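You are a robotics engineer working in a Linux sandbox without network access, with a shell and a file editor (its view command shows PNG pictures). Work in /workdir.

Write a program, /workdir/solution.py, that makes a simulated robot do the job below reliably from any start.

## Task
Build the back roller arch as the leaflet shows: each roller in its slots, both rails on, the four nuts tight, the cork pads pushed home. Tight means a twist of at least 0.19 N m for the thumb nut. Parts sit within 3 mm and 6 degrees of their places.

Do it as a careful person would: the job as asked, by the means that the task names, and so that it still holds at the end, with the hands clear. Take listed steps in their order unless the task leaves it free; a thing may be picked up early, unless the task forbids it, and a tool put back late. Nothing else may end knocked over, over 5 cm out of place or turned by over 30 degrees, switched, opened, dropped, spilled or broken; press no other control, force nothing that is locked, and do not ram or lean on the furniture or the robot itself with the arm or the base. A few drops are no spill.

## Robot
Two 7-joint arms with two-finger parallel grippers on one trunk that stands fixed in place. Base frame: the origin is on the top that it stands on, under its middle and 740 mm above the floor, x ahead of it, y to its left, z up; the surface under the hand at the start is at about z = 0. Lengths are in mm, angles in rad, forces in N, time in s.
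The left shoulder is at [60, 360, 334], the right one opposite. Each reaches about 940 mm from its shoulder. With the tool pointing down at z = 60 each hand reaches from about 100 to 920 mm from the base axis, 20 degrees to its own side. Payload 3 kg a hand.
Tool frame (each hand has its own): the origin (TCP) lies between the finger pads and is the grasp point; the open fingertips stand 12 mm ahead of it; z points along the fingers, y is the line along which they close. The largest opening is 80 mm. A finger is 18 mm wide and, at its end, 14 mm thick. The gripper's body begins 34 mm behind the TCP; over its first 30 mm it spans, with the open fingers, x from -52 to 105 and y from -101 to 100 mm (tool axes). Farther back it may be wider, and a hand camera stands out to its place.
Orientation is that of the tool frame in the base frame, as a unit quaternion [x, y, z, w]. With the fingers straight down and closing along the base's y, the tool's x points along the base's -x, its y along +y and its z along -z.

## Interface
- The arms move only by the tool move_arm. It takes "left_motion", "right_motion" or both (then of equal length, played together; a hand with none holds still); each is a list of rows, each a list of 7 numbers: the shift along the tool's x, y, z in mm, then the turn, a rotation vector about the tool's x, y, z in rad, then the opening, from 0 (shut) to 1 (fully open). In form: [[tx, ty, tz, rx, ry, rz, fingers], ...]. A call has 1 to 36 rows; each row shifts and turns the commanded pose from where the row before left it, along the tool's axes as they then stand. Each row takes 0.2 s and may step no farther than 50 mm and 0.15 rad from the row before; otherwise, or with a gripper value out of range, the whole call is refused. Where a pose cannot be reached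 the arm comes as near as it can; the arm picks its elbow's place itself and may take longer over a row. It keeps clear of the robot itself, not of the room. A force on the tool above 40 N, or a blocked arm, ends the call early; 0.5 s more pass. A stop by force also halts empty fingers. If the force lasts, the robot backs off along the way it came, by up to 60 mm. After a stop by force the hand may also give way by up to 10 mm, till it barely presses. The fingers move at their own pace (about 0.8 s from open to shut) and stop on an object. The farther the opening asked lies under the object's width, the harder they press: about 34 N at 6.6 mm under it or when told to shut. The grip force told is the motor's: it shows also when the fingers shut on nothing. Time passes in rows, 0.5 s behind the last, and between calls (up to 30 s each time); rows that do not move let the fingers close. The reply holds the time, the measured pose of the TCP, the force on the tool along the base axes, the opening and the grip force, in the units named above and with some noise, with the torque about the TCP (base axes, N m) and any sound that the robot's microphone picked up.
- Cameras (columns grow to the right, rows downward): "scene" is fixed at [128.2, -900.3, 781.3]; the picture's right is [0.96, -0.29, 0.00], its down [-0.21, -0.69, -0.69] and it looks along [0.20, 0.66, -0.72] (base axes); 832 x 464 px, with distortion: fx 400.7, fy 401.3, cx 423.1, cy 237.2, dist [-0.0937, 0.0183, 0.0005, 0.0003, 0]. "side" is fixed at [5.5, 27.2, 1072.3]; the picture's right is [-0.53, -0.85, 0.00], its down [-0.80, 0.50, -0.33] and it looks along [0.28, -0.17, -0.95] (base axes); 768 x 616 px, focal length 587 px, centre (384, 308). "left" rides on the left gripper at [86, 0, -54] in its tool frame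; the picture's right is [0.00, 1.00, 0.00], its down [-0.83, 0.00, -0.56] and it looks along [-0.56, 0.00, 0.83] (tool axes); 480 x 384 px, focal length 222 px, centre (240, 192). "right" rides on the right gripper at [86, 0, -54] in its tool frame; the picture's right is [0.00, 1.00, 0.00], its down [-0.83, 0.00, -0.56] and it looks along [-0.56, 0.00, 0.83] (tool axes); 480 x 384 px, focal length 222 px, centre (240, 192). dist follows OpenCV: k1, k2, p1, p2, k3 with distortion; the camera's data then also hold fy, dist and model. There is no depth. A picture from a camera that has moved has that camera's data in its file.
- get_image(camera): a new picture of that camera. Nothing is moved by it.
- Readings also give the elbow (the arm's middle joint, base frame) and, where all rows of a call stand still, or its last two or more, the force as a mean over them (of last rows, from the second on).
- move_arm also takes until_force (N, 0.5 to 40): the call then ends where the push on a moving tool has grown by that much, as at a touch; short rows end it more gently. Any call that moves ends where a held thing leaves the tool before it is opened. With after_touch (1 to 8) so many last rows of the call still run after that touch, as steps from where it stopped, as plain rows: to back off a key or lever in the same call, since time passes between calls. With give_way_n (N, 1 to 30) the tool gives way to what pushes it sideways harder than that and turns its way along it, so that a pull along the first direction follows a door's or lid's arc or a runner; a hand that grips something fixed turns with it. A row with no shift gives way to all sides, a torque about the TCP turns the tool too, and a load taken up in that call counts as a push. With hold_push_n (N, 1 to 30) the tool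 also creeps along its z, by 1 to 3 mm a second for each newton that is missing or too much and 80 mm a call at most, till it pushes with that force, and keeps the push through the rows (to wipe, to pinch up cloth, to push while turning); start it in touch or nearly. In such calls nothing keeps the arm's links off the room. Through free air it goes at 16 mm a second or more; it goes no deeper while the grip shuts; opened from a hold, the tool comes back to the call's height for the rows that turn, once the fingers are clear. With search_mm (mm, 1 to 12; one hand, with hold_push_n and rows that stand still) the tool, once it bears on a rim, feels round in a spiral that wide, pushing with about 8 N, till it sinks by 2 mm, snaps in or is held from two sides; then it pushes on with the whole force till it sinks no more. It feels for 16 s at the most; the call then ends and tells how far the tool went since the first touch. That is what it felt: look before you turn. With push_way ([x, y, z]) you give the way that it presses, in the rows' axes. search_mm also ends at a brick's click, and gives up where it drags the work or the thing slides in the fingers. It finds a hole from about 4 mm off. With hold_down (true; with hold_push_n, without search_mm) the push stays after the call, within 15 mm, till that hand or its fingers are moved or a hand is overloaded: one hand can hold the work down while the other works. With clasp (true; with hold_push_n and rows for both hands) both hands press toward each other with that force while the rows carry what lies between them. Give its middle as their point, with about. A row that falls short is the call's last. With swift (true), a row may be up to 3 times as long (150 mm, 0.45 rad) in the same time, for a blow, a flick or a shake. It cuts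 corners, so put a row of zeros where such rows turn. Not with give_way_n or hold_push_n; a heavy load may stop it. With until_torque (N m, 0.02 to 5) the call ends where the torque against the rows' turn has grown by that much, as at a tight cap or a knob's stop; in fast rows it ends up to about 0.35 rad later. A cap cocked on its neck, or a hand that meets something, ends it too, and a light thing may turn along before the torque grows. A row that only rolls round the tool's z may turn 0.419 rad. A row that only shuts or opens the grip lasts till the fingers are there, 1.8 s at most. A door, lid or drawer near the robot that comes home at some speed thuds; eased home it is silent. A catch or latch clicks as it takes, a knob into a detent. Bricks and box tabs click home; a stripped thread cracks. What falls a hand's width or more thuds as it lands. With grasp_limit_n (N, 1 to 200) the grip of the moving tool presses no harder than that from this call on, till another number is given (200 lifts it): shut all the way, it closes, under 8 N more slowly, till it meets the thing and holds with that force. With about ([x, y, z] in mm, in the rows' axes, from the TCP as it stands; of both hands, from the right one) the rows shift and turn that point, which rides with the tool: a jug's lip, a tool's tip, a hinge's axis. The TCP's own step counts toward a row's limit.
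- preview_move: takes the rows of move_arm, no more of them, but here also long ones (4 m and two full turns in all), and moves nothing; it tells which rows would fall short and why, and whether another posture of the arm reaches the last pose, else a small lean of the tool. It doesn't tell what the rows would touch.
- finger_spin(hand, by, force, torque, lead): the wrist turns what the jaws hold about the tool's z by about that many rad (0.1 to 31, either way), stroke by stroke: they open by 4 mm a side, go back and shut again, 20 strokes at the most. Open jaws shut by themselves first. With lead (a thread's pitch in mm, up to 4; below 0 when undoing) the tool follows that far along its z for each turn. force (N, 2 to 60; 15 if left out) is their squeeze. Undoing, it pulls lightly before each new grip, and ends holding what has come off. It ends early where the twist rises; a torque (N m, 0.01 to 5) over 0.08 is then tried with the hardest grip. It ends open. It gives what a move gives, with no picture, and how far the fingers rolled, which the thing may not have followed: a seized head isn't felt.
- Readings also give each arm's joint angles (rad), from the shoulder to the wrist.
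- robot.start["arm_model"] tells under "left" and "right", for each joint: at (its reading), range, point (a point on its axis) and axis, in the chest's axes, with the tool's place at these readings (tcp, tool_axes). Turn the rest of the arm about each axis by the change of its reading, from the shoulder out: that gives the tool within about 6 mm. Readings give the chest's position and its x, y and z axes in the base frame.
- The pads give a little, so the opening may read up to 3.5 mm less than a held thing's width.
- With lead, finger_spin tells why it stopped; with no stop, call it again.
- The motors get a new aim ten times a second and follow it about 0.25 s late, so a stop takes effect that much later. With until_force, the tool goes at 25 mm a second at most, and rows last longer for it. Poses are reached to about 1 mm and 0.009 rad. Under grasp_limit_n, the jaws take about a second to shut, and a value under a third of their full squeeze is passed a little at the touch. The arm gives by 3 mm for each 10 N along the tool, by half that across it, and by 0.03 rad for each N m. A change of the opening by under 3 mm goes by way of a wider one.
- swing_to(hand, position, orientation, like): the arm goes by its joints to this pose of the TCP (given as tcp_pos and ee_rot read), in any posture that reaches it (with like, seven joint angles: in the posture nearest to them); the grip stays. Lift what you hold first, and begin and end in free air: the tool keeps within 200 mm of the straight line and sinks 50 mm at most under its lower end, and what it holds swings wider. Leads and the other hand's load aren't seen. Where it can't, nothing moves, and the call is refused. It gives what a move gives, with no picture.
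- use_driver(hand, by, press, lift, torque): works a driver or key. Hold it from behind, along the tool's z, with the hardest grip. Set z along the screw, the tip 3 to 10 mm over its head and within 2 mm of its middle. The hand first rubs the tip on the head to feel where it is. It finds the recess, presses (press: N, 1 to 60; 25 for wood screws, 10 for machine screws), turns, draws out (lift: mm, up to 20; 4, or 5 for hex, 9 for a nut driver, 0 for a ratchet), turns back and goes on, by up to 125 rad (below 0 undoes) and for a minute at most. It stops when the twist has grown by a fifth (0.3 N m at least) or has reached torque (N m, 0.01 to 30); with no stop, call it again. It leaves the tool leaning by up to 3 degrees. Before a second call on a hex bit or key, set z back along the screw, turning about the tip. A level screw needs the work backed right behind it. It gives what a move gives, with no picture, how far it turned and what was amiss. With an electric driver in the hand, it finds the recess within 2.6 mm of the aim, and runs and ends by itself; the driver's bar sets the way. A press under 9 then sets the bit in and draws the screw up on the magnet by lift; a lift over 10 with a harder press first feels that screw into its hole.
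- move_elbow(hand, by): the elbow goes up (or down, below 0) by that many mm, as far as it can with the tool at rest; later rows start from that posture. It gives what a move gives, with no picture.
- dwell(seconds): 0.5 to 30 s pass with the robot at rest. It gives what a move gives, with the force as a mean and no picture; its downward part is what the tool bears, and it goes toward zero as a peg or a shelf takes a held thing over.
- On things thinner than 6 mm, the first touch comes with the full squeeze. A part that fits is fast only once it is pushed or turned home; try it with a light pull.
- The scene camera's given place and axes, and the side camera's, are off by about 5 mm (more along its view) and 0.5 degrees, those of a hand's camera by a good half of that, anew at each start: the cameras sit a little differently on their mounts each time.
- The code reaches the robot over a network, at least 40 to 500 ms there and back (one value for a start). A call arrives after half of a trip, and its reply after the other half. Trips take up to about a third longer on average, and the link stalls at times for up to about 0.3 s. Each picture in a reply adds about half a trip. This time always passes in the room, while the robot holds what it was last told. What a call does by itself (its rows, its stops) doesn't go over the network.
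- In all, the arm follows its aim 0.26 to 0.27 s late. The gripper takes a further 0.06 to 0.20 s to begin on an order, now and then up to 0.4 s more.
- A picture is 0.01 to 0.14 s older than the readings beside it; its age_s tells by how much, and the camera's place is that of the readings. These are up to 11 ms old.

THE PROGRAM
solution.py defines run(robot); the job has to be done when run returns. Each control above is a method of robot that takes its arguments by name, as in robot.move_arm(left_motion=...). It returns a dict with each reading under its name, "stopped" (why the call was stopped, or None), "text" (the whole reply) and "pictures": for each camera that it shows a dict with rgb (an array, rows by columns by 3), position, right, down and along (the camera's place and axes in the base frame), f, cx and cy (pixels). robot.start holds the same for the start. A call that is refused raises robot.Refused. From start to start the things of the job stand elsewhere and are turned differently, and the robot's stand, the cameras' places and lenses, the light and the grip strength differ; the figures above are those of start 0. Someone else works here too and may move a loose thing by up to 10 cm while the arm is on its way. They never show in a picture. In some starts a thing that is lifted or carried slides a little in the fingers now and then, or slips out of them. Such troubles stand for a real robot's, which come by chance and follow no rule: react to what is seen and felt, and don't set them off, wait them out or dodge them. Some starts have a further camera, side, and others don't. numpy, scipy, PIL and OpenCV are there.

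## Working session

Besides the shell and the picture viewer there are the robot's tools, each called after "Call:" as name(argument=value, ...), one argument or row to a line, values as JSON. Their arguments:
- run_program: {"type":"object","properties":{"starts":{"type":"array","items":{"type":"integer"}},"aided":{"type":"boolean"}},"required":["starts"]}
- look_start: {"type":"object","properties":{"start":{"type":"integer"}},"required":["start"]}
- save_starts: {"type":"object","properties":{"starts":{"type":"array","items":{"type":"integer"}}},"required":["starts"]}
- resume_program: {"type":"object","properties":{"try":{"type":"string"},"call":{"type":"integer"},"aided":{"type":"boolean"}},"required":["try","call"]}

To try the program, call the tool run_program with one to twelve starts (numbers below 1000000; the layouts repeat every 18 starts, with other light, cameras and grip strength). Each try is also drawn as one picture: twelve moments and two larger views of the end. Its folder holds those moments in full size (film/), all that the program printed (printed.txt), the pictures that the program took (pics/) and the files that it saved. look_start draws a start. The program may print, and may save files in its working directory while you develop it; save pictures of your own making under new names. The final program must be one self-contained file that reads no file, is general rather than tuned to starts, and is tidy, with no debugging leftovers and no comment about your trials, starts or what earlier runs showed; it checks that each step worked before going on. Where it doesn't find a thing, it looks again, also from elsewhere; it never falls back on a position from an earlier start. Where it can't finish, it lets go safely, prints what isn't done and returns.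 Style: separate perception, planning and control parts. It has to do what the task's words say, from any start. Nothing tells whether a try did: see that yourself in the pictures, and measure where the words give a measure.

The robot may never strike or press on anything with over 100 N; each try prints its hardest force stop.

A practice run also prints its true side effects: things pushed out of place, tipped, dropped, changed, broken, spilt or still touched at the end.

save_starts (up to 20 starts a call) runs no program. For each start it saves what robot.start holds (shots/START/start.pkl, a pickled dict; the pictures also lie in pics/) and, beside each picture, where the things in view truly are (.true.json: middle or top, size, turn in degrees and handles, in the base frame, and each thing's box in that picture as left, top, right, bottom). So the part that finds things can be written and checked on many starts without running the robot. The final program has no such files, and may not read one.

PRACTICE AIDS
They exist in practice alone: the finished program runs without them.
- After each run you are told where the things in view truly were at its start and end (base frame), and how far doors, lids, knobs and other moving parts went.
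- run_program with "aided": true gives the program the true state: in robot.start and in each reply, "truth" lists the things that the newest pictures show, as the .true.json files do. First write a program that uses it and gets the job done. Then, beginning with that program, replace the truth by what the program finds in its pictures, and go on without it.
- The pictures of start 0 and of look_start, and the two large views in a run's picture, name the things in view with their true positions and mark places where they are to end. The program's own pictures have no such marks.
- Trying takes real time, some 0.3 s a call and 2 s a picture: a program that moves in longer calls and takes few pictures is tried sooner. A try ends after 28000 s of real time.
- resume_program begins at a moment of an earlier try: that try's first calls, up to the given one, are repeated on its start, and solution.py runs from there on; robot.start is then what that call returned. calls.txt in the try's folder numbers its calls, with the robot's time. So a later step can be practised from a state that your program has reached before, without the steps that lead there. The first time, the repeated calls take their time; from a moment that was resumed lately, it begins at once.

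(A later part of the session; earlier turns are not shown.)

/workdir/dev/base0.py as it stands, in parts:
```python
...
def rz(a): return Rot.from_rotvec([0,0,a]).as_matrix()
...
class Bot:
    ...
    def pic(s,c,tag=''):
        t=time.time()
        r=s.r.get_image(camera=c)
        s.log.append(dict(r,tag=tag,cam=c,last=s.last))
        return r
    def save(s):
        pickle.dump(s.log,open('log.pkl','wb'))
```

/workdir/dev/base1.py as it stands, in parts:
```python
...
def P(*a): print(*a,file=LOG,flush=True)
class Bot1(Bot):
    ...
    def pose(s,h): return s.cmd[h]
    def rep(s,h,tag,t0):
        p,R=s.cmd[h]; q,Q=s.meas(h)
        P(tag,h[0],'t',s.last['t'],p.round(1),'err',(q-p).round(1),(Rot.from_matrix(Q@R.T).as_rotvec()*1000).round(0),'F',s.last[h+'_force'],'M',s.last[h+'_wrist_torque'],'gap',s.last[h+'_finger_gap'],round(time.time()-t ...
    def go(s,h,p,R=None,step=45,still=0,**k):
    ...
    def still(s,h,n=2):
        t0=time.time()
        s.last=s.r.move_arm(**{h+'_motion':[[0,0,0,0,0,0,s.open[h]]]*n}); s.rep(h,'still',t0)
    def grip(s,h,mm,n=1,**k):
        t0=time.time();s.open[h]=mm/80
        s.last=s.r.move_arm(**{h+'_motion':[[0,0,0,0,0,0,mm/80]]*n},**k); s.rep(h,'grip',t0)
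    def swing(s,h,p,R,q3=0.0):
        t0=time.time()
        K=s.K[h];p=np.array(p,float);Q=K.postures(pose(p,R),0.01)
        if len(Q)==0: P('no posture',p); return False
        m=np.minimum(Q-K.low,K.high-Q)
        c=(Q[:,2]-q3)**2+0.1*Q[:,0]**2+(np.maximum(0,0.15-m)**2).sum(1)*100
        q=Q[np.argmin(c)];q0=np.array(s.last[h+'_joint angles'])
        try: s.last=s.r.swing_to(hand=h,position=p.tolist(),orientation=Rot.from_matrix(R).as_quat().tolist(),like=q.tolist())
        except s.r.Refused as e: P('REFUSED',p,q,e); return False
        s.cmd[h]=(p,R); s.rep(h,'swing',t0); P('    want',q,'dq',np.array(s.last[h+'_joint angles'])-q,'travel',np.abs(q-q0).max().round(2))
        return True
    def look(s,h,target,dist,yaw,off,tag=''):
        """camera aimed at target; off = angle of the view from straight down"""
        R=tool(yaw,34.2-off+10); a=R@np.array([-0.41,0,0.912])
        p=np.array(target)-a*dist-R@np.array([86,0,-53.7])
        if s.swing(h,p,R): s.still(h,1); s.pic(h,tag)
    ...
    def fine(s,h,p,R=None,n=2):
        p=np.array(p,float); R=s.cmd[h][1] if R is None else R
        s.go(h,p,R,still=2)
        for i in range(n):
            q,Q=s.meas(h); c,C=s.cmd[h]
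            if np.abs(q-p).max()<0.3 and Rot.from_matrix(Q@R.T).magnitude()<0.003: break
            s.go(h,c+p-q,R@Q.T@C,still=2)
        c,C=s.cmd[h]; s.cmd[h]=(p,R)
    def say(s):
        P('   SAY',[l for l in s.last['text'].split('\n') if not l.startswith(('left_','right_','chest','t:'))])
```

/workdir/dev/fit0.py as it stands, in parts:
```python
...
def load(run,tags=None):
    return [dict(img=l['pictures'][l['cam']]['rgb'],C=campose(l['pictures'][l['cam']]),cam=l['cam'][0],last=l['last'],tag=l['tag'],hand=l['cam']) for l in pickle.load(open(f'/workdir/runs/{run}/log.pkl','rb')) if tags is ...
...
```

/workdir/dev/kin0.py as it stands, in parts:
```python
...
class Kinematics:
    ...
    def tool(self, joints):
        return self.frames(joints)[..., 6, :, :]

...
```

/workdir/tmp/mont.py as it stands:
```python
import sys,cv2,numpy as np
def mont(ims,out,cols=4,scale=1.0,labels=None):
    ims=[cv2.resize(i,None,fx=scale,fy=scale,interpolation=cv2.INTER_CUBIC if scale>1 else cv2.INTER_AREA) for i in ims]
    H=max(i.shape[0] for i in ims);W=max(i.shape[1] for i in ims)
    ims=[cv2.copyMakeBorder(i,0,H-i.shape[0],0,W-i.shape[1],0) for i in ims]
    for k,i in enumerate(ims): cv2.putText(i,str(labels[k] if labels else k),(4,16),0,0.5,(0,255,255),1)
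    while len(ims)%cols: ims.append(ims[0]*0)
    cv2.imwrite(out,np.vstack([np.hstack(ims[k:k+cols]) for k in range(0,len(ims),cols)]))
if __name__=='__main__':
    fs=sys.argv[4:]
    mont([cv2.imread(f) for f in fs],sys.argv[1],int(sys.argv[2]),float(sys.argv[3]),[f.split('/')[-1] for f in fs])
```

View /workdir/tmp/m.png

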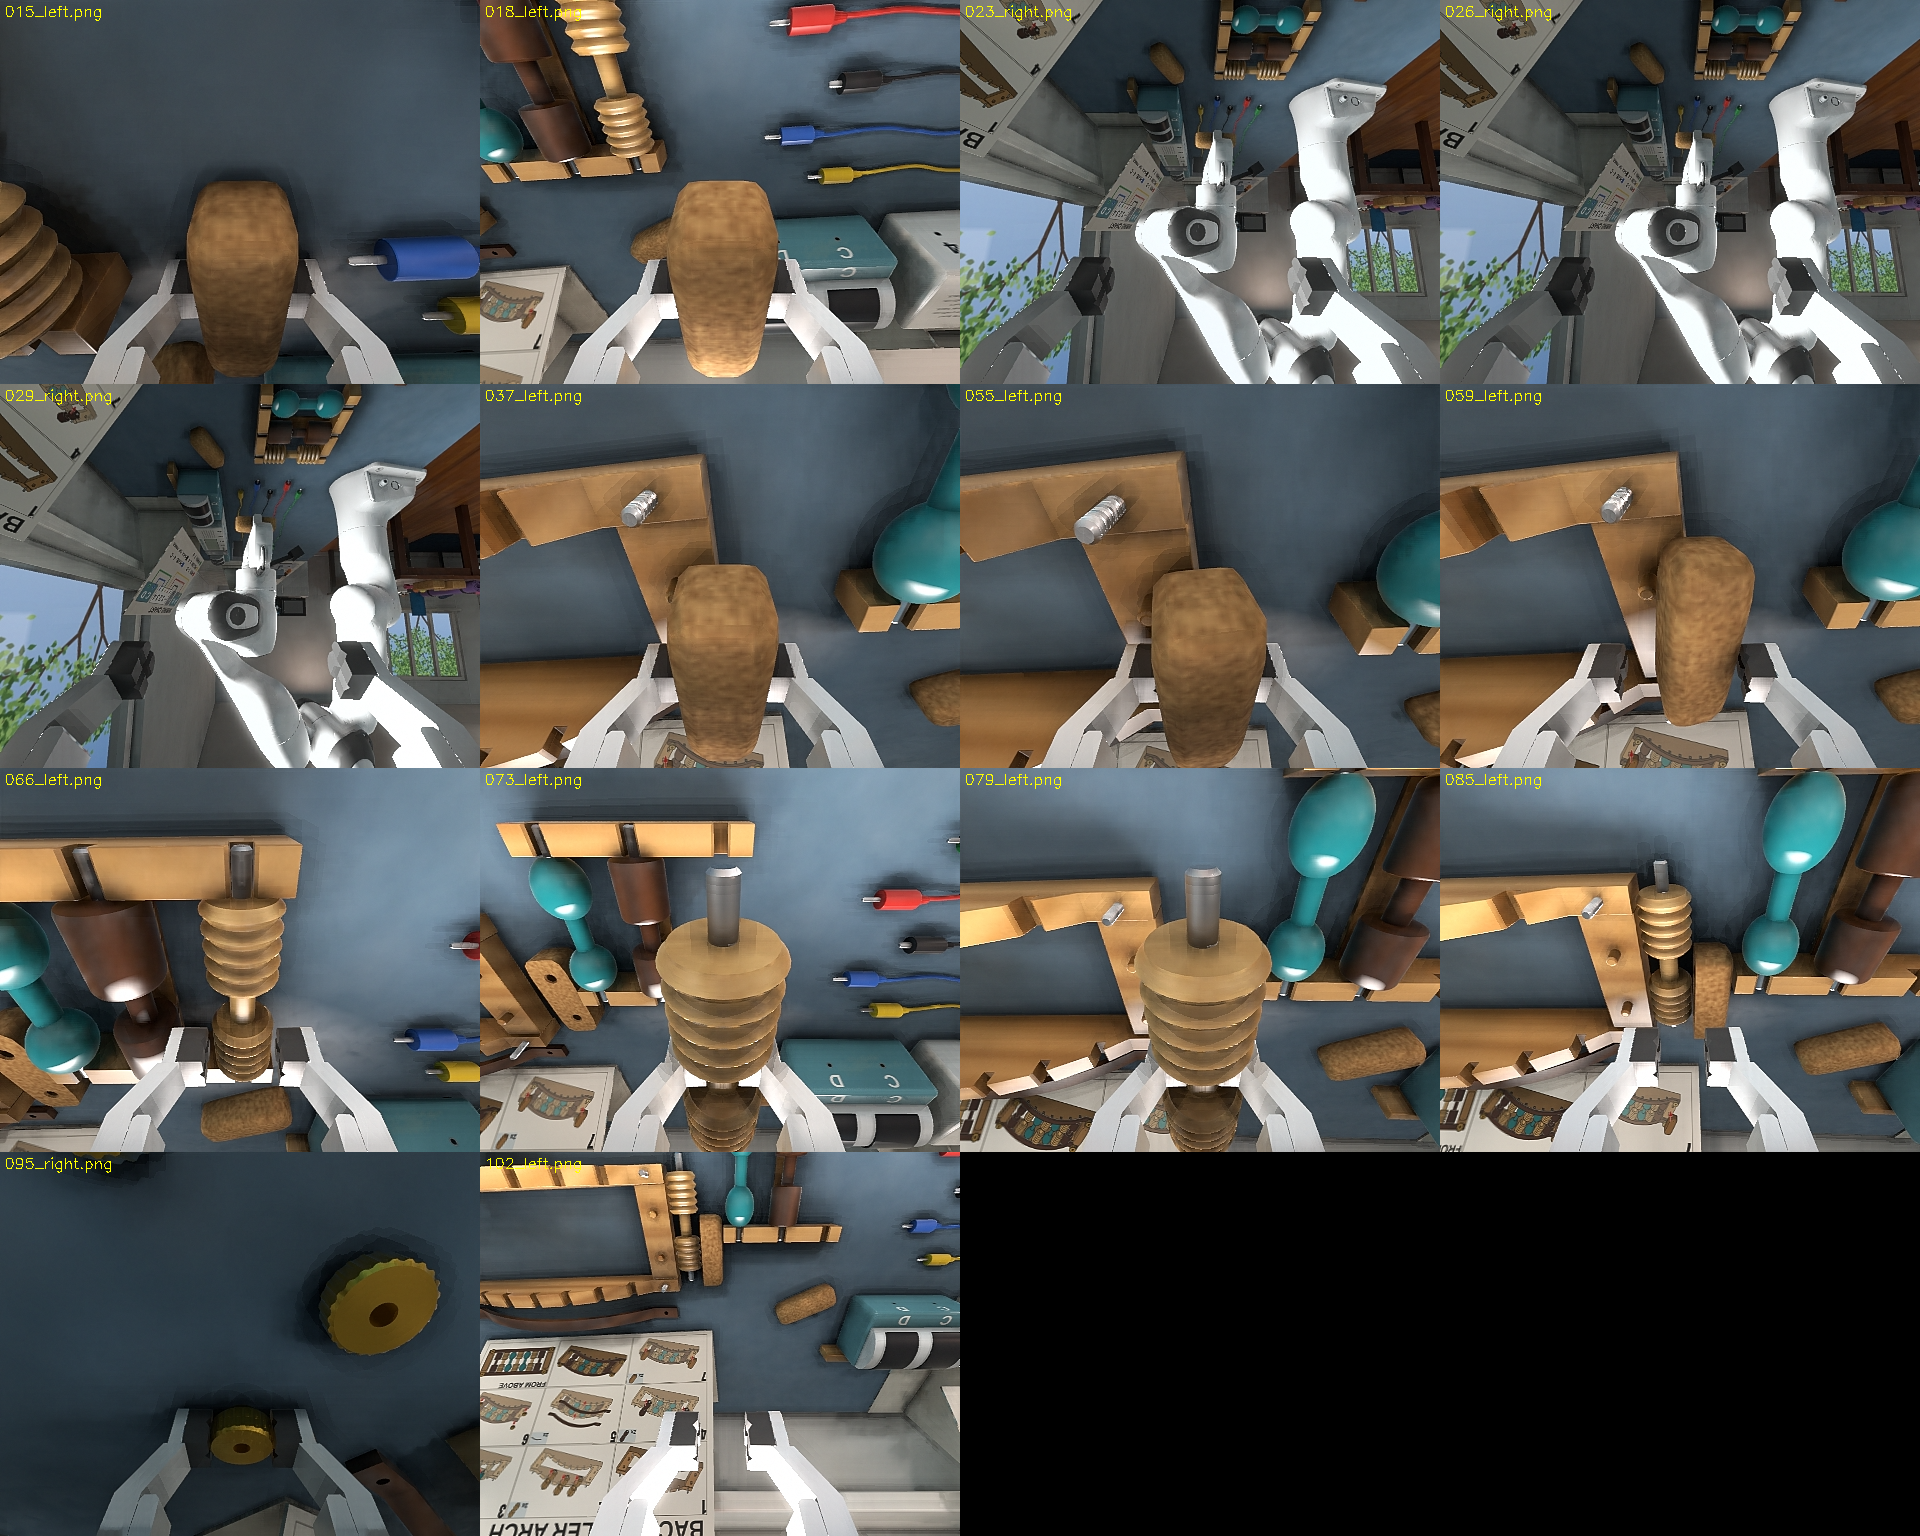

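```bash
cd /workdir; python3 - <<'E'
import pickle
L=pickle.load(open('runs/005_start0/log.pkl','rb'))
for l in L[1::2]:
    a=l['last'];print(l['tag'],a['t'],a['left_tcp_pos'],a['left_joint angles'],a['left_elbow'],a['right_elbow'],[x for x in a['text'].split('\n') if not x.startswith(('left_','right_','chest','t:','left joints','right joints'))])
E
tail -8 runs/005_start0/log.txt | cut -c1-140; ls runs/005_start0/film | tr '\n' ' '; python3 tmp/mont.py tmp/m.png 3 0.75 runs/005_start0/film/0{3,4,7}*
```

```text
held 21.3 [344.1, 288.7, 148.8] [-0.82, 0.204, 1.176, 2.52, 2.791, -0.572, -2.564] [179.2, 378.2, 638.6] [32.1, -345.7, 659.0] []
padside 25.9 [344.2, 288.6, 148.8] [-0.82, 0.206, 1.175, 2.52, 2.791, -0.574, -2.564] [179.2, 378.2, 638.6] [-51.2, -405.7, 640.4] []
padhover 33.6 [341.5, 15.2, 57.9] [0.675, 0.639, 0.29, 1.953, 2.826, -0.578, -2.033] [240.3, 184.7, 543.5] [-26.9, -346.2, 649.4] ['left hand out of reach, approached as far as the arm can: row 1 (row 1: joint 5, 6 at its end (1 is at the shoulder); short by 19.0 mm and 0.017 rad)']
padon 54.1 [341.8, 10.5, 60.2] [0.698, 0.63, 0.267, 1.95, 2.852, -0.571, -2.051] [237.5, 181.7, 540.2] [-26.9, -346.2, 649.4] ['left hand out of reach, approached as far as the arm can: row 2 (row 2: joint 5, 6 at its end (1 is at the shoulder); short by 31.0 mm and 0.017 rad)']
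held 67.9 [277.0, 216.6, 131.3] [-0.67, 0.213, 1.389, 2.642, 2.7, -0.499, -2.028] [173.7, 347.3, 641.1] [-26.9, -346.2, 649.4] []
rollon 78.6 [314.4, 45.6, 107.1] [0.586, 0.436, 0.382, 2.149, 2.847, -0.569, -1.96] [210.0, 221.2, 587.5] [-26.9, -346.2, 649.4] ['left hand out of reach, approached as far as the arm can: row 3 (row 3: joint 5, 6 at its end (1 is at the shoulder); short by 20.0 mm and 0.0 rad)']
nutside 97.8 [379.9, 80.0, 300.4] [0.642, -0.33, 0.075, 2.51, 0.033, 0.965, 0.693] [35.1, 370.4, 656.9] [-54.8, -385.4, 636.1] []
grip r t 91.6 [ 487.1 -431.8   13. ] err [ 0.1  0.4 -0.6] [-3.  3. -8.] F [-0.4, -1.1, 0.8] M [0.0, -0.01, -0.01] gap 25.4 0.4 
go r t 93.2 [ 487.1 -431.8  150. ] err [-0.3  0.5 -1.8] [-2.  4. -8.] F [-0.2, -1.0, -0.4] M [-0.02, 0.01, 0.04] gap 25.4 0.7 
swing r t 94.9 [ 380. -200.  300.] err [-0.7 -0.2 -0.1] [ 6. -3.  0.] F [0.6, 0.3, -0.9] M [0.02, 0.0, -0.01] gap 25.4 0.8 
    want [ 0.423 -0.56   0.04   2.702  0.025  0.999 -1.128] dq [-0.001 -0.004 -0.002  0.003  0.003 -0.004 -0.003] travel 0.58
REFUSED [ 380.    -148.109  373.918] [ 0.953 -0.082  0.029  2.25   1.029  0.486 -1.408] it found no way there; nothing moved
swing r t 96.9 [ 380. -200.  300.] err [-0.3  0.  -0.1] [ 4.  2. -5.] F [-0.6, -0.6, -0.4] M [-0.01, -0.01, -0.01] gap 25.4 0.9 
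    want [ 0.182 -0.618  0.018  2.827  0.873  0.984 -1.898] dq [ 0.02  -0.002 -0.02   0.004 -0.007 -0.008  0.008] travel 0.84
still r t 97.8 [ 380. -200.  300.] err [-0.2  0.  -0.1] [ 2.  0. -4.] F [0.4, 0.5, -0.6] M [0.02, 0.0, 0.02] gap 25.4 0.4 
00_0s.png 01_13s.png 02_19s.png 03_30s.png 04_36s.png 05_48s.png 06_53s.png 07_65s.png 08_71s.png 09_84s.png 10_89s.png 11_98s.png 
```

View /workdir/tmp/m.png

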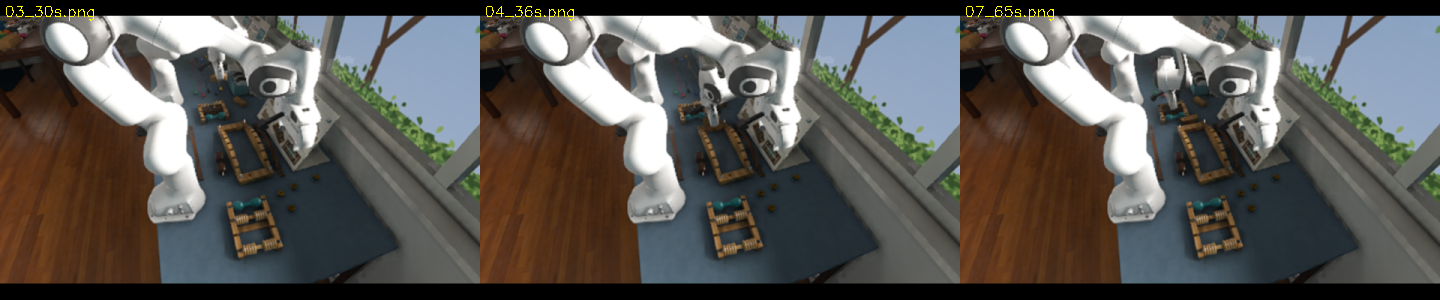

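```bash
cd /workdir; python3 - <<'E'
s=open('dev/base1.py').read()
s=s.replace("+0.1*Q[:,0]**2+","+0.1*Q[:,0]**2+10*(np.abs(Q[:,4])>2)+").replace("0.15-m)**2).sum(1)*100","0.1-m)**2).sum(1)*100")
s=s.replace("except s.r.Refused as e: P('REFUSED',p,q,e); return False","except s.r.Refused as e: P('REFUSED',p,q,e); s.save(); raise")
s=s.replace("P('   SAY',[l for l in s.last['text'].split('\\n') if not l.startswith(('left_','right_','chest','t:'))])","x=[l for l in s.last['text'].split('\\n') if not l.startswith(('left_','right_','chest','t:','left joints','right joints'))]\n        if x: P('   SAY',x)")
s=s.replace("s.last['stopped'] or '')","'STOP' if s.last['stopped'] else ''); s.say()")
s=s.replace("s.go(h,c+p-q,R@Q.T@C,still=2)","s.go(h,c+p-q,C,still=2)").replace(" and Rot.from_matrix(Q@R.T).magnitude()<0.003","")
open('dev/base1.py','w').write(s)
E
cat dev/base0.py dev/kin0.py dev/base1.py - > solution.py <<'E'

def run(robot):
    b=Bot1(robot)
    FT=pose((348.08,-169.76,0),rz(np.radians(-88.30)))
    def F(x,y,z): return FT[:3,:3]@[x,y,z]+FT[:3,3]
    b.swing('left',[346.6,287.8,120],tool(-3.7,0)); b.grip('left',50)
    b.fine('left',[346.6,287.8,12.8],tool(-3.7,0)); b.grip('left',0); b.pic('left','held')
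    b.go('left',[347,288,150]); b.still('left');b.pic('left','held')
    b.swing('left',[380,-20,300],tool(0,0))
    b.look('right',[380,-20,295],200,90,90,'padside')
    b.swing('left',[380,-20,300],tool(-90,0)); b.still('left'); b.pic('right','padside')
    b.swing('left',[380,60,300],tool(0,0))
    b.swing('right',[420,-430,300],tool(0,0))
    b.swing('left',F(-167,0,120),tool(1.7,0))
    H=[]
    for ax,st in[(0,0.4),(1,0.4),(2,0.4),(5,0.002),(3,0.002)]:
        for sg in [1]*7+[-1]*10+[1]*3:
            row=[0.0]*7;row[ax]=sg*st
            b.last=robot.move_arm(left_motion=[row,[0]*7]);H.append((ax,sg*st,b.last))
    pickle.dump(H,open('hyst.pkl','wb'))
    P('=====pad')
    b.fine('left',F(-167,0,55)); b.pic('left','padhover')
    b.go('left',F(-167,0,30),step=1.5,until_force=4); b.still('left')
    for i in range(16):
        b.go('left',b.cmd['left'][0]-[0,0,2],still=2)
        if b.last['left_force'][2]>27: break
    b.pic('left','padon'); b.grip('left',50); b.go('left',F(-167,0,120)); b.pic('left','padon')
    P('=====roller')
    b.swing('left',[274.8,215.2,120],tool(0.1,0),0.7); b.grip('left',30)
    b.fine('left',[274.8,215.2,24]);b.grip('left',0);b.go('left',[274.8,215.2,130]);b.pic('left','held')
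    b.swing('left',F(-80,0,130),tool(1.7,0)); b.fine('left',F(-80,0,85)); b.pic('left','rollhover')
    b.go('left',F(-80,0,52),step=2,until_force=3); b.still('left'); b.grip('left',20); b.go('left',F(-80,0,130),step=20); b.pic('left','rollon')
    b.swing('left',[380,180,300],tool(0,0))
    P('=====rail')
    b.swing('right',[133.3,-97.9,150],tool(88.86,0)); b.grip('right',40)
    b.fine('right',[133.3,-97.9,80]); b.pic('right','rail')
    b.fine('right',[133.3,-97.9,49]); b.grip('right',0); b.pic('right','held'); b.go('right',[150,-80,170]); b.pic('right','held')
    b.go('right',F(0,-66,170),tool(91.7,0));b.swing('right',F(0,-66,150),tool(91.7,0)); b.fine('right',F(0,-66,104)); b.pic('right','railhover')
    b.go('right',F(0,-66,72),step=1.5,until_force=4); b.still('right'); b.pic('right','railon'); b.grip('right',26); b.go('right',F(0,-66,150)); b.pic('right','railon')
    P('=====nut')
    b.swing('right',[487.1,-431.8,100],tool(45,0)); b.grip('right',45)
    b.fine('right',[487.1,-431.8,13]); b.grip('right',0); b.pic('right','held'); b.go('right',[487.1,-431.8,150])
    b.swing('right',[380,-200,300],tool(90,0))
    b.look('left',[380,-200,295],200,-90,90,'nutside')
    b.swing('left',[380,250,300],tool(0,0))
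    b.swing('right',F(-166,-66,130),tool(60,0)); b.fine('right',F(-166,-66,68)); b.pic('right','nuthover')
    b.go('right',F(-166,-66,45),step=1,until_force=4); b.still('right'); b.pic('right','nuton')
    b.save()
E
```

```text
(no output)
```

Call:
run_program(
  starts=[0],
  aided=true,
)

```text
start 0: the program ran to its end; ended at 232 s after 205 calls; force stops 1, the hardest at 40 N; side effects: ra pad0 is still touched; ra nut11 is still touched; picture: runs/006_start0/film.png
truly, at the start (base frame, mm): arch frame middle [348.0, -170.0, 37.0], turned -88.0 degrees; smooth roller middle [275.0, 159.0, 24.0], turned -90.0 degrees; ridged roller middle [275.0, 215.0, 24.0], turned -90.0 degrees; ball roller middle [275.0, -463.0, 24.0], turned -94.0 degrees; ridged roller middle [272.0, -518.0, 24.0], turned -94.0 degrees; ball roller middle [275.0, 103.0, 24.0], turned -90.0 degrees; ridged roller middle [265.0, -630.0, 24.0], turned -94.0 degrees; smooth roller middle [228.0, -224.0, 18.0], turned 175.0 degrees; curved rail middle [134.0, -98.0, 26.0], turned -91.0 degrees; cork pad middle [347.0, 288.0, 14.0], turned 86.0 degrees; curved rail middle [465.0, -180.0, 26.0], turned -90.0 degrees; cork pad middle [449.0, 217.0, 14.0], turned 26.0 degrees; thumb nut middle [421.0, -448.0, 8.0], turned 95.0 degrees; thumb nut middle [433.0, -521.0, 8.0], turned 73.0 degrees; thumb nut middle [598.0, -417.0, 8.0], turned -152.0 degrees; thumb nut middle [487.0, -432.0, 8.0], turned -139.0 degrees
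truly, at the end (base frame, mm): arch frame middle [348.0, -170.0, 37.0], turned -88.0 degrees; smooth roller middle [275.0, 159.0, 24.0], turned -90.0 degrees; ridged roller middle [345.0, -90.0, 54.0], turned -88.0 degrees; ball roller middle [275.0, -463.0, 24.0], turned -94.0 degrees; ridged roller middle [272.0, -518.0, 24.0], turned -94.0 degrees; ball roller middle [275.0, 103.0, 24.0], turned -90.0 degrees; ridged roller middle [265.0, -630.0, 24.0], turned -94.0 degrees; smooth roller middle [228.0, -224.0, 18.0], turned 175.0 degrees; curved rail middle [282.0, -171.0, 56.0], turned -88.0 degrees; cork pad middle [343.0, -3.0, 40.0], turned 92.0 degrees; curved rail middle [465.0, -180.0, 26.0], turned -90.0 degrees; cork pad middle [449.0, 217.0, 14.0], turned 26.0 degrees; thumb nut middle [421.0, -448.0, 8.0], turned 95.0 degrees; thumb nut middle [433.0, -521.0, 8.0], turned 73.0 degrees; thumb nut middle [598.0, -417.0, 8.0], turned -152.0 degrees; thumb nut middle [277.0, -5.0, 62.0], turned -124.0 degrees
```

```bash
cd /workdir; R=$(ls -d runs/* | tail -1); sed -n '/=====pad/,$p' $R/log.txt | sed 's/  */ /g; s/the force on the tool changed.*//' | grep -v -e want -e ^swing | cut -c1-200 ; python3 tmp/mont.py tmp/m.png 5 0.8 $(ls $R/pics/*.png | grep -v 000_ | tail -n +3); python3 - <<E
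import pickle,numpy as np
from scipy.spatial.transform import Rotation as Rot
np.set_printoptions(precision=1,suppress=True,linewidth=200)
H=pickle.load(open('$R/hyst.pkl','rb'))
R0=Rot.from_quat(H[0][2]['left_ee_rot']);p0=np.array(H[0][2]['left_tcp_pos'])
X=np.array([[*R0.inv().apply(h[2]['left_tcp_pos']-p0),*(R0.inv()*Rot.from_quat(h[2]['left_ee_rot'])).as_rotvec()*1000] for h in H])
for k in range(5): print(H[k*20][0],X[k*20:k*20+20,H[k*20][0]],np.ptp(X[k*20:k*20+20],axis=0))
E
```

```text
=====pad
go l t 130.9 [343.1 -2.8 55. ] err [-1. 0. 1.8] [-2. -2. -2.] F [-0.4, 0.5, 0.4] M [-0.01, 0.0, 0.0] gap 33.2 2.3 
 SAY ['stops so far: 1, the hardest at 40 N']
go l t 132.1 [344.2 -2.9 53.2] err [-0.6 -0.3 0.8] [-2. -0. 0.] F [0.0, -0.5, -0.1] M [0.0, 0.0, 0.0] gap 33.2 0.6 
 SAY ['stops so far: 1, the hardest at 40 N']
go l t 133.3 [343.7 -2.5 54.2] err [-1. -0.9 1. ] [-2. -0. 0.] F [0.9, 0.2, 0.3] M [0.01, -0.01, -0.01] gap 33.2 0.6 
 SAY ['stops so far: 1, the hardest at 40 N']
go l t 135.3 [343.1 -2.8 30. ] err [ 0.9 0. 17.7] [-2. -2. 0.] F [1.3, -0.1, 0.5] M [-0.02, -0.03, 0.01] gap 33.2 1.3 STOP
 SAY ['stops so far: 1, the hardest at 40 N', "stopped in row 7 (left hand): 
still l t 136.3 [344. -2.8 47.7] err [ 0. -0.1 0. ] [0. 0. 0.] F [-0.2, -1.4, -0.1] M [0.0, 0.01, -0.02] gap 33.2 0.5 
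 SAY ['stops so far: 1, the hardest at 40 N']
go l t 137.4 [344. -2.8 45.7] err [ 0. 0.2 -0.2] [-0. 2. -2.] F [0.0, -1.3, -0.5] M [0.02, -0.06, -0.03] gap 33.2 1.0 
 SAY ['stops so far: 1, the hardest at 40 N']
go l t 138.6 [344. -2.8 43.7] err [-0.2 0.3 -0.2] [-0. 2. -2.] F [-0.2, 1.4, 0.2] M [0.0, 0.01, 0.02] gap 33.2 0.8 
 SAY ['stops so far: 1, the hardest at 40 N']
go l t 139.8 [344. -2.8 41.7] err [-0.1 0.2 0.2] [-0. 2. -2.] F [-0.2, 0.0, -0.3] M [0.0, 0.0, -0.01] gap 33.2 0.7 
 SAY ['stops so far: 1, the hardest at 40 N']
go l t 141.0 [344. -2.8 39.7] err [-0.2 0. -0.1] [ 0. -0. -2.] F [-0.8, 0.3, -0.8] M [-0.02, -0.02, 0.0] gap 33.2 0.7 
 SAY ['stops so far: 1, the hardest at 40 N']
go l t 142.2 [344. -2.8 37.7] err [-0.6 0. 1.6] [ 0. -0. -2.] F [0.7, 0.4, 3.4] M [0.06, -0.02, -0.01] gap 33.2 1.2 
 SAY ['stops so far: 1, the hardest at 40 N']
go l t 143.4 [344. -2.8 35.7] err [-0.6 0. 3.6] [ 0. -0. -2.] F [-2.4, 0.4, 8.2] M [0.06, 0.02, 0.03] gap 33.2 0.8 
 SAY ['stops so far: 1, the hardest at 40 N']
go l t 144.6 [344. -2.8 33.7] err [-0.6 0. 5.5] [ 0. -0. -2.] F [-3.2, 1.8, 12.8] M [0.08, 0.12, 0.06] gap 33.2 0.9 
 SAY ['stops so far: 1, the hardest at 40 N']
go l t 145.8 [344. -2.8 31.7] err [-0.5 0. 7.5] [ 0. -0. -2.] F [-5.4, 5.1, 18.6] M [0.08, 0.04, 0.04] gap 33.2 1.8 
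 SAY ['stops so far: 1, the hardest at 40 N']
go l t 146.9 [344. -2.8 29.7] err [-0.5 -0.1 9.5] [ 0. -0. -2.] F [-5.5, 8.3, 24.3] M [0.13, 0.03, -0.04] gap 33.2 1.0 
 SAY ['stops so far: 1, the hardest at 40 N']
go l t 148.1 [344. -2.8 27.7] err [-0.4 -0.1 11.5] [ 0. -0. -2.] F [-6.2, 8.6, 29.7] M [0.16, 0.09, 0.02] gap 33.2 1.0 
 SAY ['stops so far: 1, the hardest at 40 N']
grip l t 149.7 [344. -2.8 27.7] err [-0.5 0.1 11.4] [ 2. 2. -0.] F [-0.3, -0.3, 0.1] M [0.01, 0.0, 0.01] gap 50.3 0.8 
 SAY ['stops so far: 1, the hardest at 40 N']
go l t 150.9 [343.1 -2.8 120. ] err [ 0.4 1.5 -0.4] [0. 0. 0.] F [-0.1, -0.3, -0.4] M [0.04, 0.02, 0.02] gap 50.3 0.3 
 SAY ['stops so far: 1, the hardest at 40 N']
=====roller
 SAY ['stops so far: 1, the hardest at 40 N']
grip l t 155.5 [274.8 215.2 120. ] err [0.8 0.1 0. ] [-4. 2. 0.] F [-0.4, 0.8, 0.0] M [0.03, 0.01, -0.02] gap 30.4 0.6 
 SAY ['stops so far: 1, the hardest at 40 N']
go l t 157.1 [274.8 215.2 24. ] err [ 0.3 2. -1.9] [-4. 2. 0.] F [-0.9, -0.5, -0.3] M [-0.01, -0.02, 0.02] gap 30.4 0.4 
 SAY ['stops so far: 1, the hardest at 40 N']
go l t 158.3 [274.5 213.2 25.9] err [-0.5 0.8 -1.3] [-4. 2. 0.] F [0.4, 0.6, -0.4] M [0.0, 0.0, -0.02] gap 30.4 0.3 
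 SAY ['stops so far: 1, the hardest at 40 N']
go l t 159.5 [275.3 214.4 25.3] err [ 0.1 0.2 -0.9] [-4. 2. 0.] F [0.4, -0.3, 0.8] M [0.01, 0.01, -0.01] gap 30.4 0.3 
 SAY ['stops so far: 1, the hardest at 40 N']
grip l t 160.7 [274.8 215.2 24. ] err [ 0.6 -0.6 0.4] [-4. 2. 0.] F [0.5, -0.3, 0.6] M [0.03, 0.03, 0.01] gap 13.0 0.6 
 SAY ['stops so far: 1, the hardest at 40 N']
go l t 162.0 [274.8 215.2 130. ] err [-0.6 -1.2 -0.7] [-2. -0. 0.] F [-0.8, -0.3, -1.7] M [0.01, -0.02, 0.0] gap 12.9 0.7 
 SAY ['stops so far: 1, the hardest at 40 N']
 SAY ['stops so far: 1, the hardest at 40 N']
go l t 167.2 [345.7 -89.8 85. ] err [0.1 2.1 1.4] [-2. -2. 0.] F [0.5, -0.7, -1.3] M [-0.02, -0.02, 0.04] gap 13.2 0.8 
 SAY ['stops so far: 1, the hardest at 40 N']
go l t 168.4 [345.6 -91.9 83.6] err [0.4 1.3 0.7] [-2. -2. 0.] F [-0.7, -0.7, -0.2] M [-0.01, 0.02, 0.0] gap 13.2 0.5 
 SAY ['stops so far: 1, the hardest at 40 N']
go l t 169.6 [345.3 -91.1 84.3] err [-0.1 0.7 -0.2] [-2. -2. 0.] F [0.5, 0.3, -0.6] M [0.0, 0.01, 0.02] gap 13.2 0.5 
 SAY ['stops so far: 1, the hardest at 40 N']
go l t 172.6 [345.7 -89.8 52. ] err [-0.4 -1.3 13.7] [-2. -2. 0.] F [0.1, -0.6, -0.1] M [0.02, 0.01, -0.01] gap 13.2 1.4 STOP
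 SAY ['stops so far: 1, the hardest at 40 N', "stopped in row 12 (left hand): 
still l t 173.6 [345.3 -91.1 65.7] err [ 0. 0. -0.3] [0. 0. 0.] F [-0.3, -0.1, -0.4] M [0.0, -0.02, -0.02] gap 13.2 0.4 
 SAY ['stops so far: 1, the hardest at 40 N']
grip l t 174.6 [345.3 -91.1 65.7] err [ 0. -0.1 -0.3] [0. 0. 0.] F [0.5, 0.3, -1.2] M [0.01, 0.0, -0.02] gap 19.8 0.3 
 SAY ['stops so far: 1, the hardest at 40 N']
go l t 176.0 [345.7 -89.8 130. ] err [-0.3 -1.2 -0.5] [0. 0. 0.] F [0.3, 0.4, 0.4] M [0.02, -0.02, 0.01] gap 19.8 0.4 
 SAY ['stops so far: 1, the hardest at 40 N']
 SAY ['stops so far: 1, the hardest at 40 N']
=====rail
 SAY ['stops so far: 1, the hardest at 40 N']
grip r t 182.4 [133.3 -97.9 150. ] err [ 0.1 0.1 -0.4] [-0. -3. 0.] F [0.9, 0.0, 1.3] M [-0.01, 0.0, 0.02] gap 39.9 0.4 
 SAY ['stops so far: 1, the hardest at 40 N']
go r t 183.8 [133.3 -97.9 80. ] err [-0.3 0.5 -0.4] [-0. -3. 0.] F [0.2, 0.3, 0.4] M [-0.03, -0.03, -0.02] gap 39.9 0.5 
 SAY ['stops so far: 1, the hardest at 40 N']
go r t 185.0 [133.6 -98.4 80.4] err [-0.7 0. -0.8] [-0. -3. 0.] F [0.2, -1.1, 0.8] M [0.01, 0.0, -0.01] gap 39.9 0.3 
 SAY ['stops so far: 1, the hardest at 40 N']
go r t 186.2 [134. -97.9 80.8] err [-0.3 -0.7 -0.2] [-0. -3. 0.] F [-0.2, -0.2, -0.1] M [0.0, 0.0, 0.0] gap 39.9 0.3 
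 SAY ['stops so far: 1, the hardest at 40 N']
go r t 187.5 [133.3 -97.9 49. ] err [-0.2 -0.2 1.1] [-0. -3. 0.] F [0.5, -0.2, 0.7] M [0.0, -0.02, 0.01] gap 39.9 0.3 
 SAY ['stops so far: 1, the hardest at 40 N']
go r t 188.7 [133.5 -97.7 47.9] err [-0.5 -0.7 1. ] [-0. -3. 0.] F [-0.1, 0.4, -0.1] M [0.01, -0.02, -0.02] gap 39.9 0.3 
 SAY ['stops so far: 1, the hardest at 40 N']
go r t 189.9 [133.8 -97.2 48. ] err [-0.4 0. 1.1] [-0. -3. 0.] F [0.5, -0.6, 0.5] M [0.02, 0.0, 0.03] gap 39.9 0.3 
 SAY ['stops so far: 1, the hardest at 40 N']
grip r t 191.1 [133.3 -97.9 49. ] err [0.1 0.7 0. ] [-0. -3. 0.] F [-0.2, 0.4, 0.6] M [0.01, -0.01, 0.01] gap 17.3 0.4 
 SAY ['stops so far: 1, the hardest at 40 N']
go r t 192.4 [150. -80. 170.] err [ 1.5 0. -0.8] [0. 0. 0.] F [0.5, 0.8, -1.0] M [-0.04, 0.0, -0.02] gap 17.3 0.7 
 SAY ['stops so far: 1, the hardest at 40 N']
go r t 193.8 [ 282.1 -171.7 170. ] err [ 0.6 -0.7 -0.3] [ 3. 3. -7.] F [-0.2, 0.6, -0.3] M [0.0, 0.01, -0.02] gap 17.3 0.8 
 SAY ['stops so far: 1, the hardest at 40 N']
 SAY ['stops so far: 1, the hardest at 40 N']
go r t 196.5 [ 282.1 -171.7 104. ] err [-1.6 0.2 -0.4] [3. 0. 1.] F [-0.1, 0.1, -1.0] M [0.01, 0.01, 0.01] gap 17.3 0.9 
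 SAY ['stops so far: 1, the hardest at 40 N']
go r t 197.7 [ 283.7 -171.9 104.4] err [-1. 0.8 -0.1] [3. 0. 1.] F [-0.7, 0.5, 0.4] M [-0.02, -0.01, 0.0] gap 17.3 1.1 
 SAY ['stops so far: 1, the hardest at 40 N']
go r t 198.9 [ 283.1 -172.6 104.1] err [-0.9 0.5 0.3] [3. 0. 1.] F [-0.4, 1.4, -0.3] M [0.0, -0.01, 0.01] gap 17.3 0.6 
 SAY ['stops so far: 1, the hardest at 40 N']
go r t 200.9 [ 282.1 -171.7 72. ] err [ 0.4 -0.5 25.3] [3. 0. 0.] F [0.0, 1.0, 0.1] M [-0.04, -0.01, -0.01] gap 17.3 1.2 STOP
 SAY ['stops so far: 1, the hardest at 40 N', "stopped in row 7 (right hand): 
still r t 201.9 [ 282.5 -172.2 97.3] err [0. 0. 0.] [0. 0. 0.] F [-0.1, 0.6, 0.9] M [0.01, 0.02, -0.01] gap 17.3 0.6 
 SAY ['stops so far: 1, the hardest at 40 N']
grip r t 203.0 [ 282.5 -172.2 97.3] err [ 0. 0. -0.1] [0. 0. 0.] F [0.5, 0.0, -0.4] M [0.02, -0.02, -0.01] gap 26.4 0.5 
 SAY ['stops so far: 1, the hardest at 40 N']
go r t 203.9 [ 282.1 -171.7 150. ] err [ 0.1 0.8 -0.1] [0. 0. 0.] F [-0.4, 0.4, -0.4] M [-0.01, 0.01, 0.01] gap 26.4 0.4 
 SAY ['stops so far: 1, the hardest at 40 N']
=====nut
 SAY ['stops so far: 1, the hardest at 40 N']
grip r t 207.3 [ 487.1 -431.8 100. ] err [ 0.3 -0.2 -0.2] [-1. 2. 0.] F [0.5, -0.2, 0.0] M [-0.01, 0.0, -0.01] gap 45.4 0.3 
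 SAY ['stops so far: 1, the hardest at 40 N']
go r t 208.7 [ 487.1 -431.8 13. ] err [ 0.1 -0.5 2.2] [0. 0. 0.] F [-0.2, -0.9, -0.4] M [0.02, 0.0, 0.01] gap 45.4 0.6 
 SAY ['stops so far: 1, the hardest at 40 N']
go r t 209.9 [ 487. -431.3 10.8] err [ 0.1 -0.7 1.4] [0. 0. 0.] F [0.5, -0.4, 1.1] M [0.0, 0.04, 0.0] gap 45.4 0.3 
 SAY ['stops so far: 1, the hardest at 40 N']
go r t 211.1 [ 487. -431.1 11.6] err [0.6 0. 0.8] [0. 0. 0.] F [0.3, 0.9, 0.1] M [-0.03, -0.01, 0.03] gap 45.4 0.4 
 SAY ['stops so far: 1, the hardest at 40 N']
grip r t 212.3 [ 487.1 -431.8 13. ] err [ 0.5 0.7 -0.7] [0. 0. 0.] F [-0.4, -0.6, -0.3] M [0.0, -0.02, -0.01] gap 25.0 0.5 
 SAY ['stops so far: 1, the hardest at 40 N']
go r t 213.8 [ 487.1 -431.8 150. ] err [-1.7 0. -2.4] [-1. 2. 0.] F [-0.2, -0.3, -0.2] M [-0.01, 0.01, 0.0] gap 25.0 0.8 
 SAY ['stops so far: 1, the hardest at 40 N']
 SAY ['stops so far: 1, the hardest at 40 N']
 SAY ['stops so far: 1, the hardest at 40 N']
still l t 219.6 [ 380. -110.5 387.6] err [ 0.1 0.2 -0.1] [1. 2. 4.] F [0.4, -0.1, -0.2] M [-0.02, -0.05, 0.0] gap 19.8 0.7 
 SAY ['stops so far: 1, the hardest at 40 N']
 SAY ['stops so far: 1, the hardest at 40 N']
 SAY ['stops so far: 1, the hardest at 40 N']
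go r t 226.5 [277.2 -5.8 68. ] err [ 0. -1.3 -0.5] [-1. 2. 4.] F [0.8, 0.1, 0.1] M [-0.01, 0.02, 0.04] gap 25.0 0.7 
 SAY ['stops so far: 1, the hardest at 40 N']
go r t 227.7 [277.2 -4.5 68.5] err [ 0.3 -1.3 0.3] [-1. 2. 4.] F [-1.0, 0.4, -1.6] M [0.0, 0.03, -0.02] gap 25.0 0.5 
 SAY ['stops so far: 1, the hardest at 40 N']
go r t 229.0 [276.9 -4.5 67.7] err [-0.1 -0.1 -0.3] [-1. 2. 4.] F [-0.1, 0.3, -0.7] M [0.03, -0.03, -0.02] gap 25.0 0.6 
 SAY ['stops so far: 1, the hardest at 40 N']
go r t 230.4 [277.2 -5.8 45. ] err [-0.3 1.2 21.3] [-1. 2. 4.] F [0.4, -0.6, 0.3] M [0.0, 0.02, 0.01] gap 25.0 0.9 STOP
 SAY ['stops so far: 1, the hardest at 40 N', "stopped in row 4 (right hand): 
still r t 231.4 [276.9 -4.6 66.3] err [0. 0. 0.] [0. 0. 0.] F [0.3, -0.2, 1.0] M [0.01, -0.04, 0.0] gap 25.0 1.1 
 SAY ['stops so far: 1, the hardest at 40 N']
0 [ 0.  -0.3 -0.2 -0.3  0.7  0.7  1.7  1.7  1.2  1.2  0.   0.   0.  -1.1 -1.1 -1.7 -1.7 -1.7 -1.7 -1.2] [3.4 1.6 1.6 0.  0.  0. ]
1 [-0.4  0.7  0.7  0.7  1.7  1.7  1.6  1.6  2.   1.   1.1  1.1 -0.1 -0.1 -0.  -1.4 -2.4 -1.1 -1.2 -1.2] [1.1 4.4 0.8 0.  0.  0. ]
2 [ 0.4  0.5  1.9  1.9  2.3  2.3  2.3  2.3  2.3  1.5  1.5  0.6  0.7 -0.4 -0.3 -1.2 -1.1 -1.2 -0.2 -0.2] [1.  0.6 3.5 0.  0.  0. ]
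5 [ 0.  0.  0.  8.  8.  8.  8.  8.  8.  8.  8.  0.  0.  0.  0.  0. -8. -8.  0.  0.] [ 1.2  1.1  1.   0.   0.  16. ]
3 [ 0.   0.   8.   8.   8.   8.  20.1 20.1 10.1 10.1 10.1 10.1  4.   4.   4.   4.  -3.9 -3.9 -3.9  4.1] [ 0.5  0.4  1.  24.   8.2  2. ]
```

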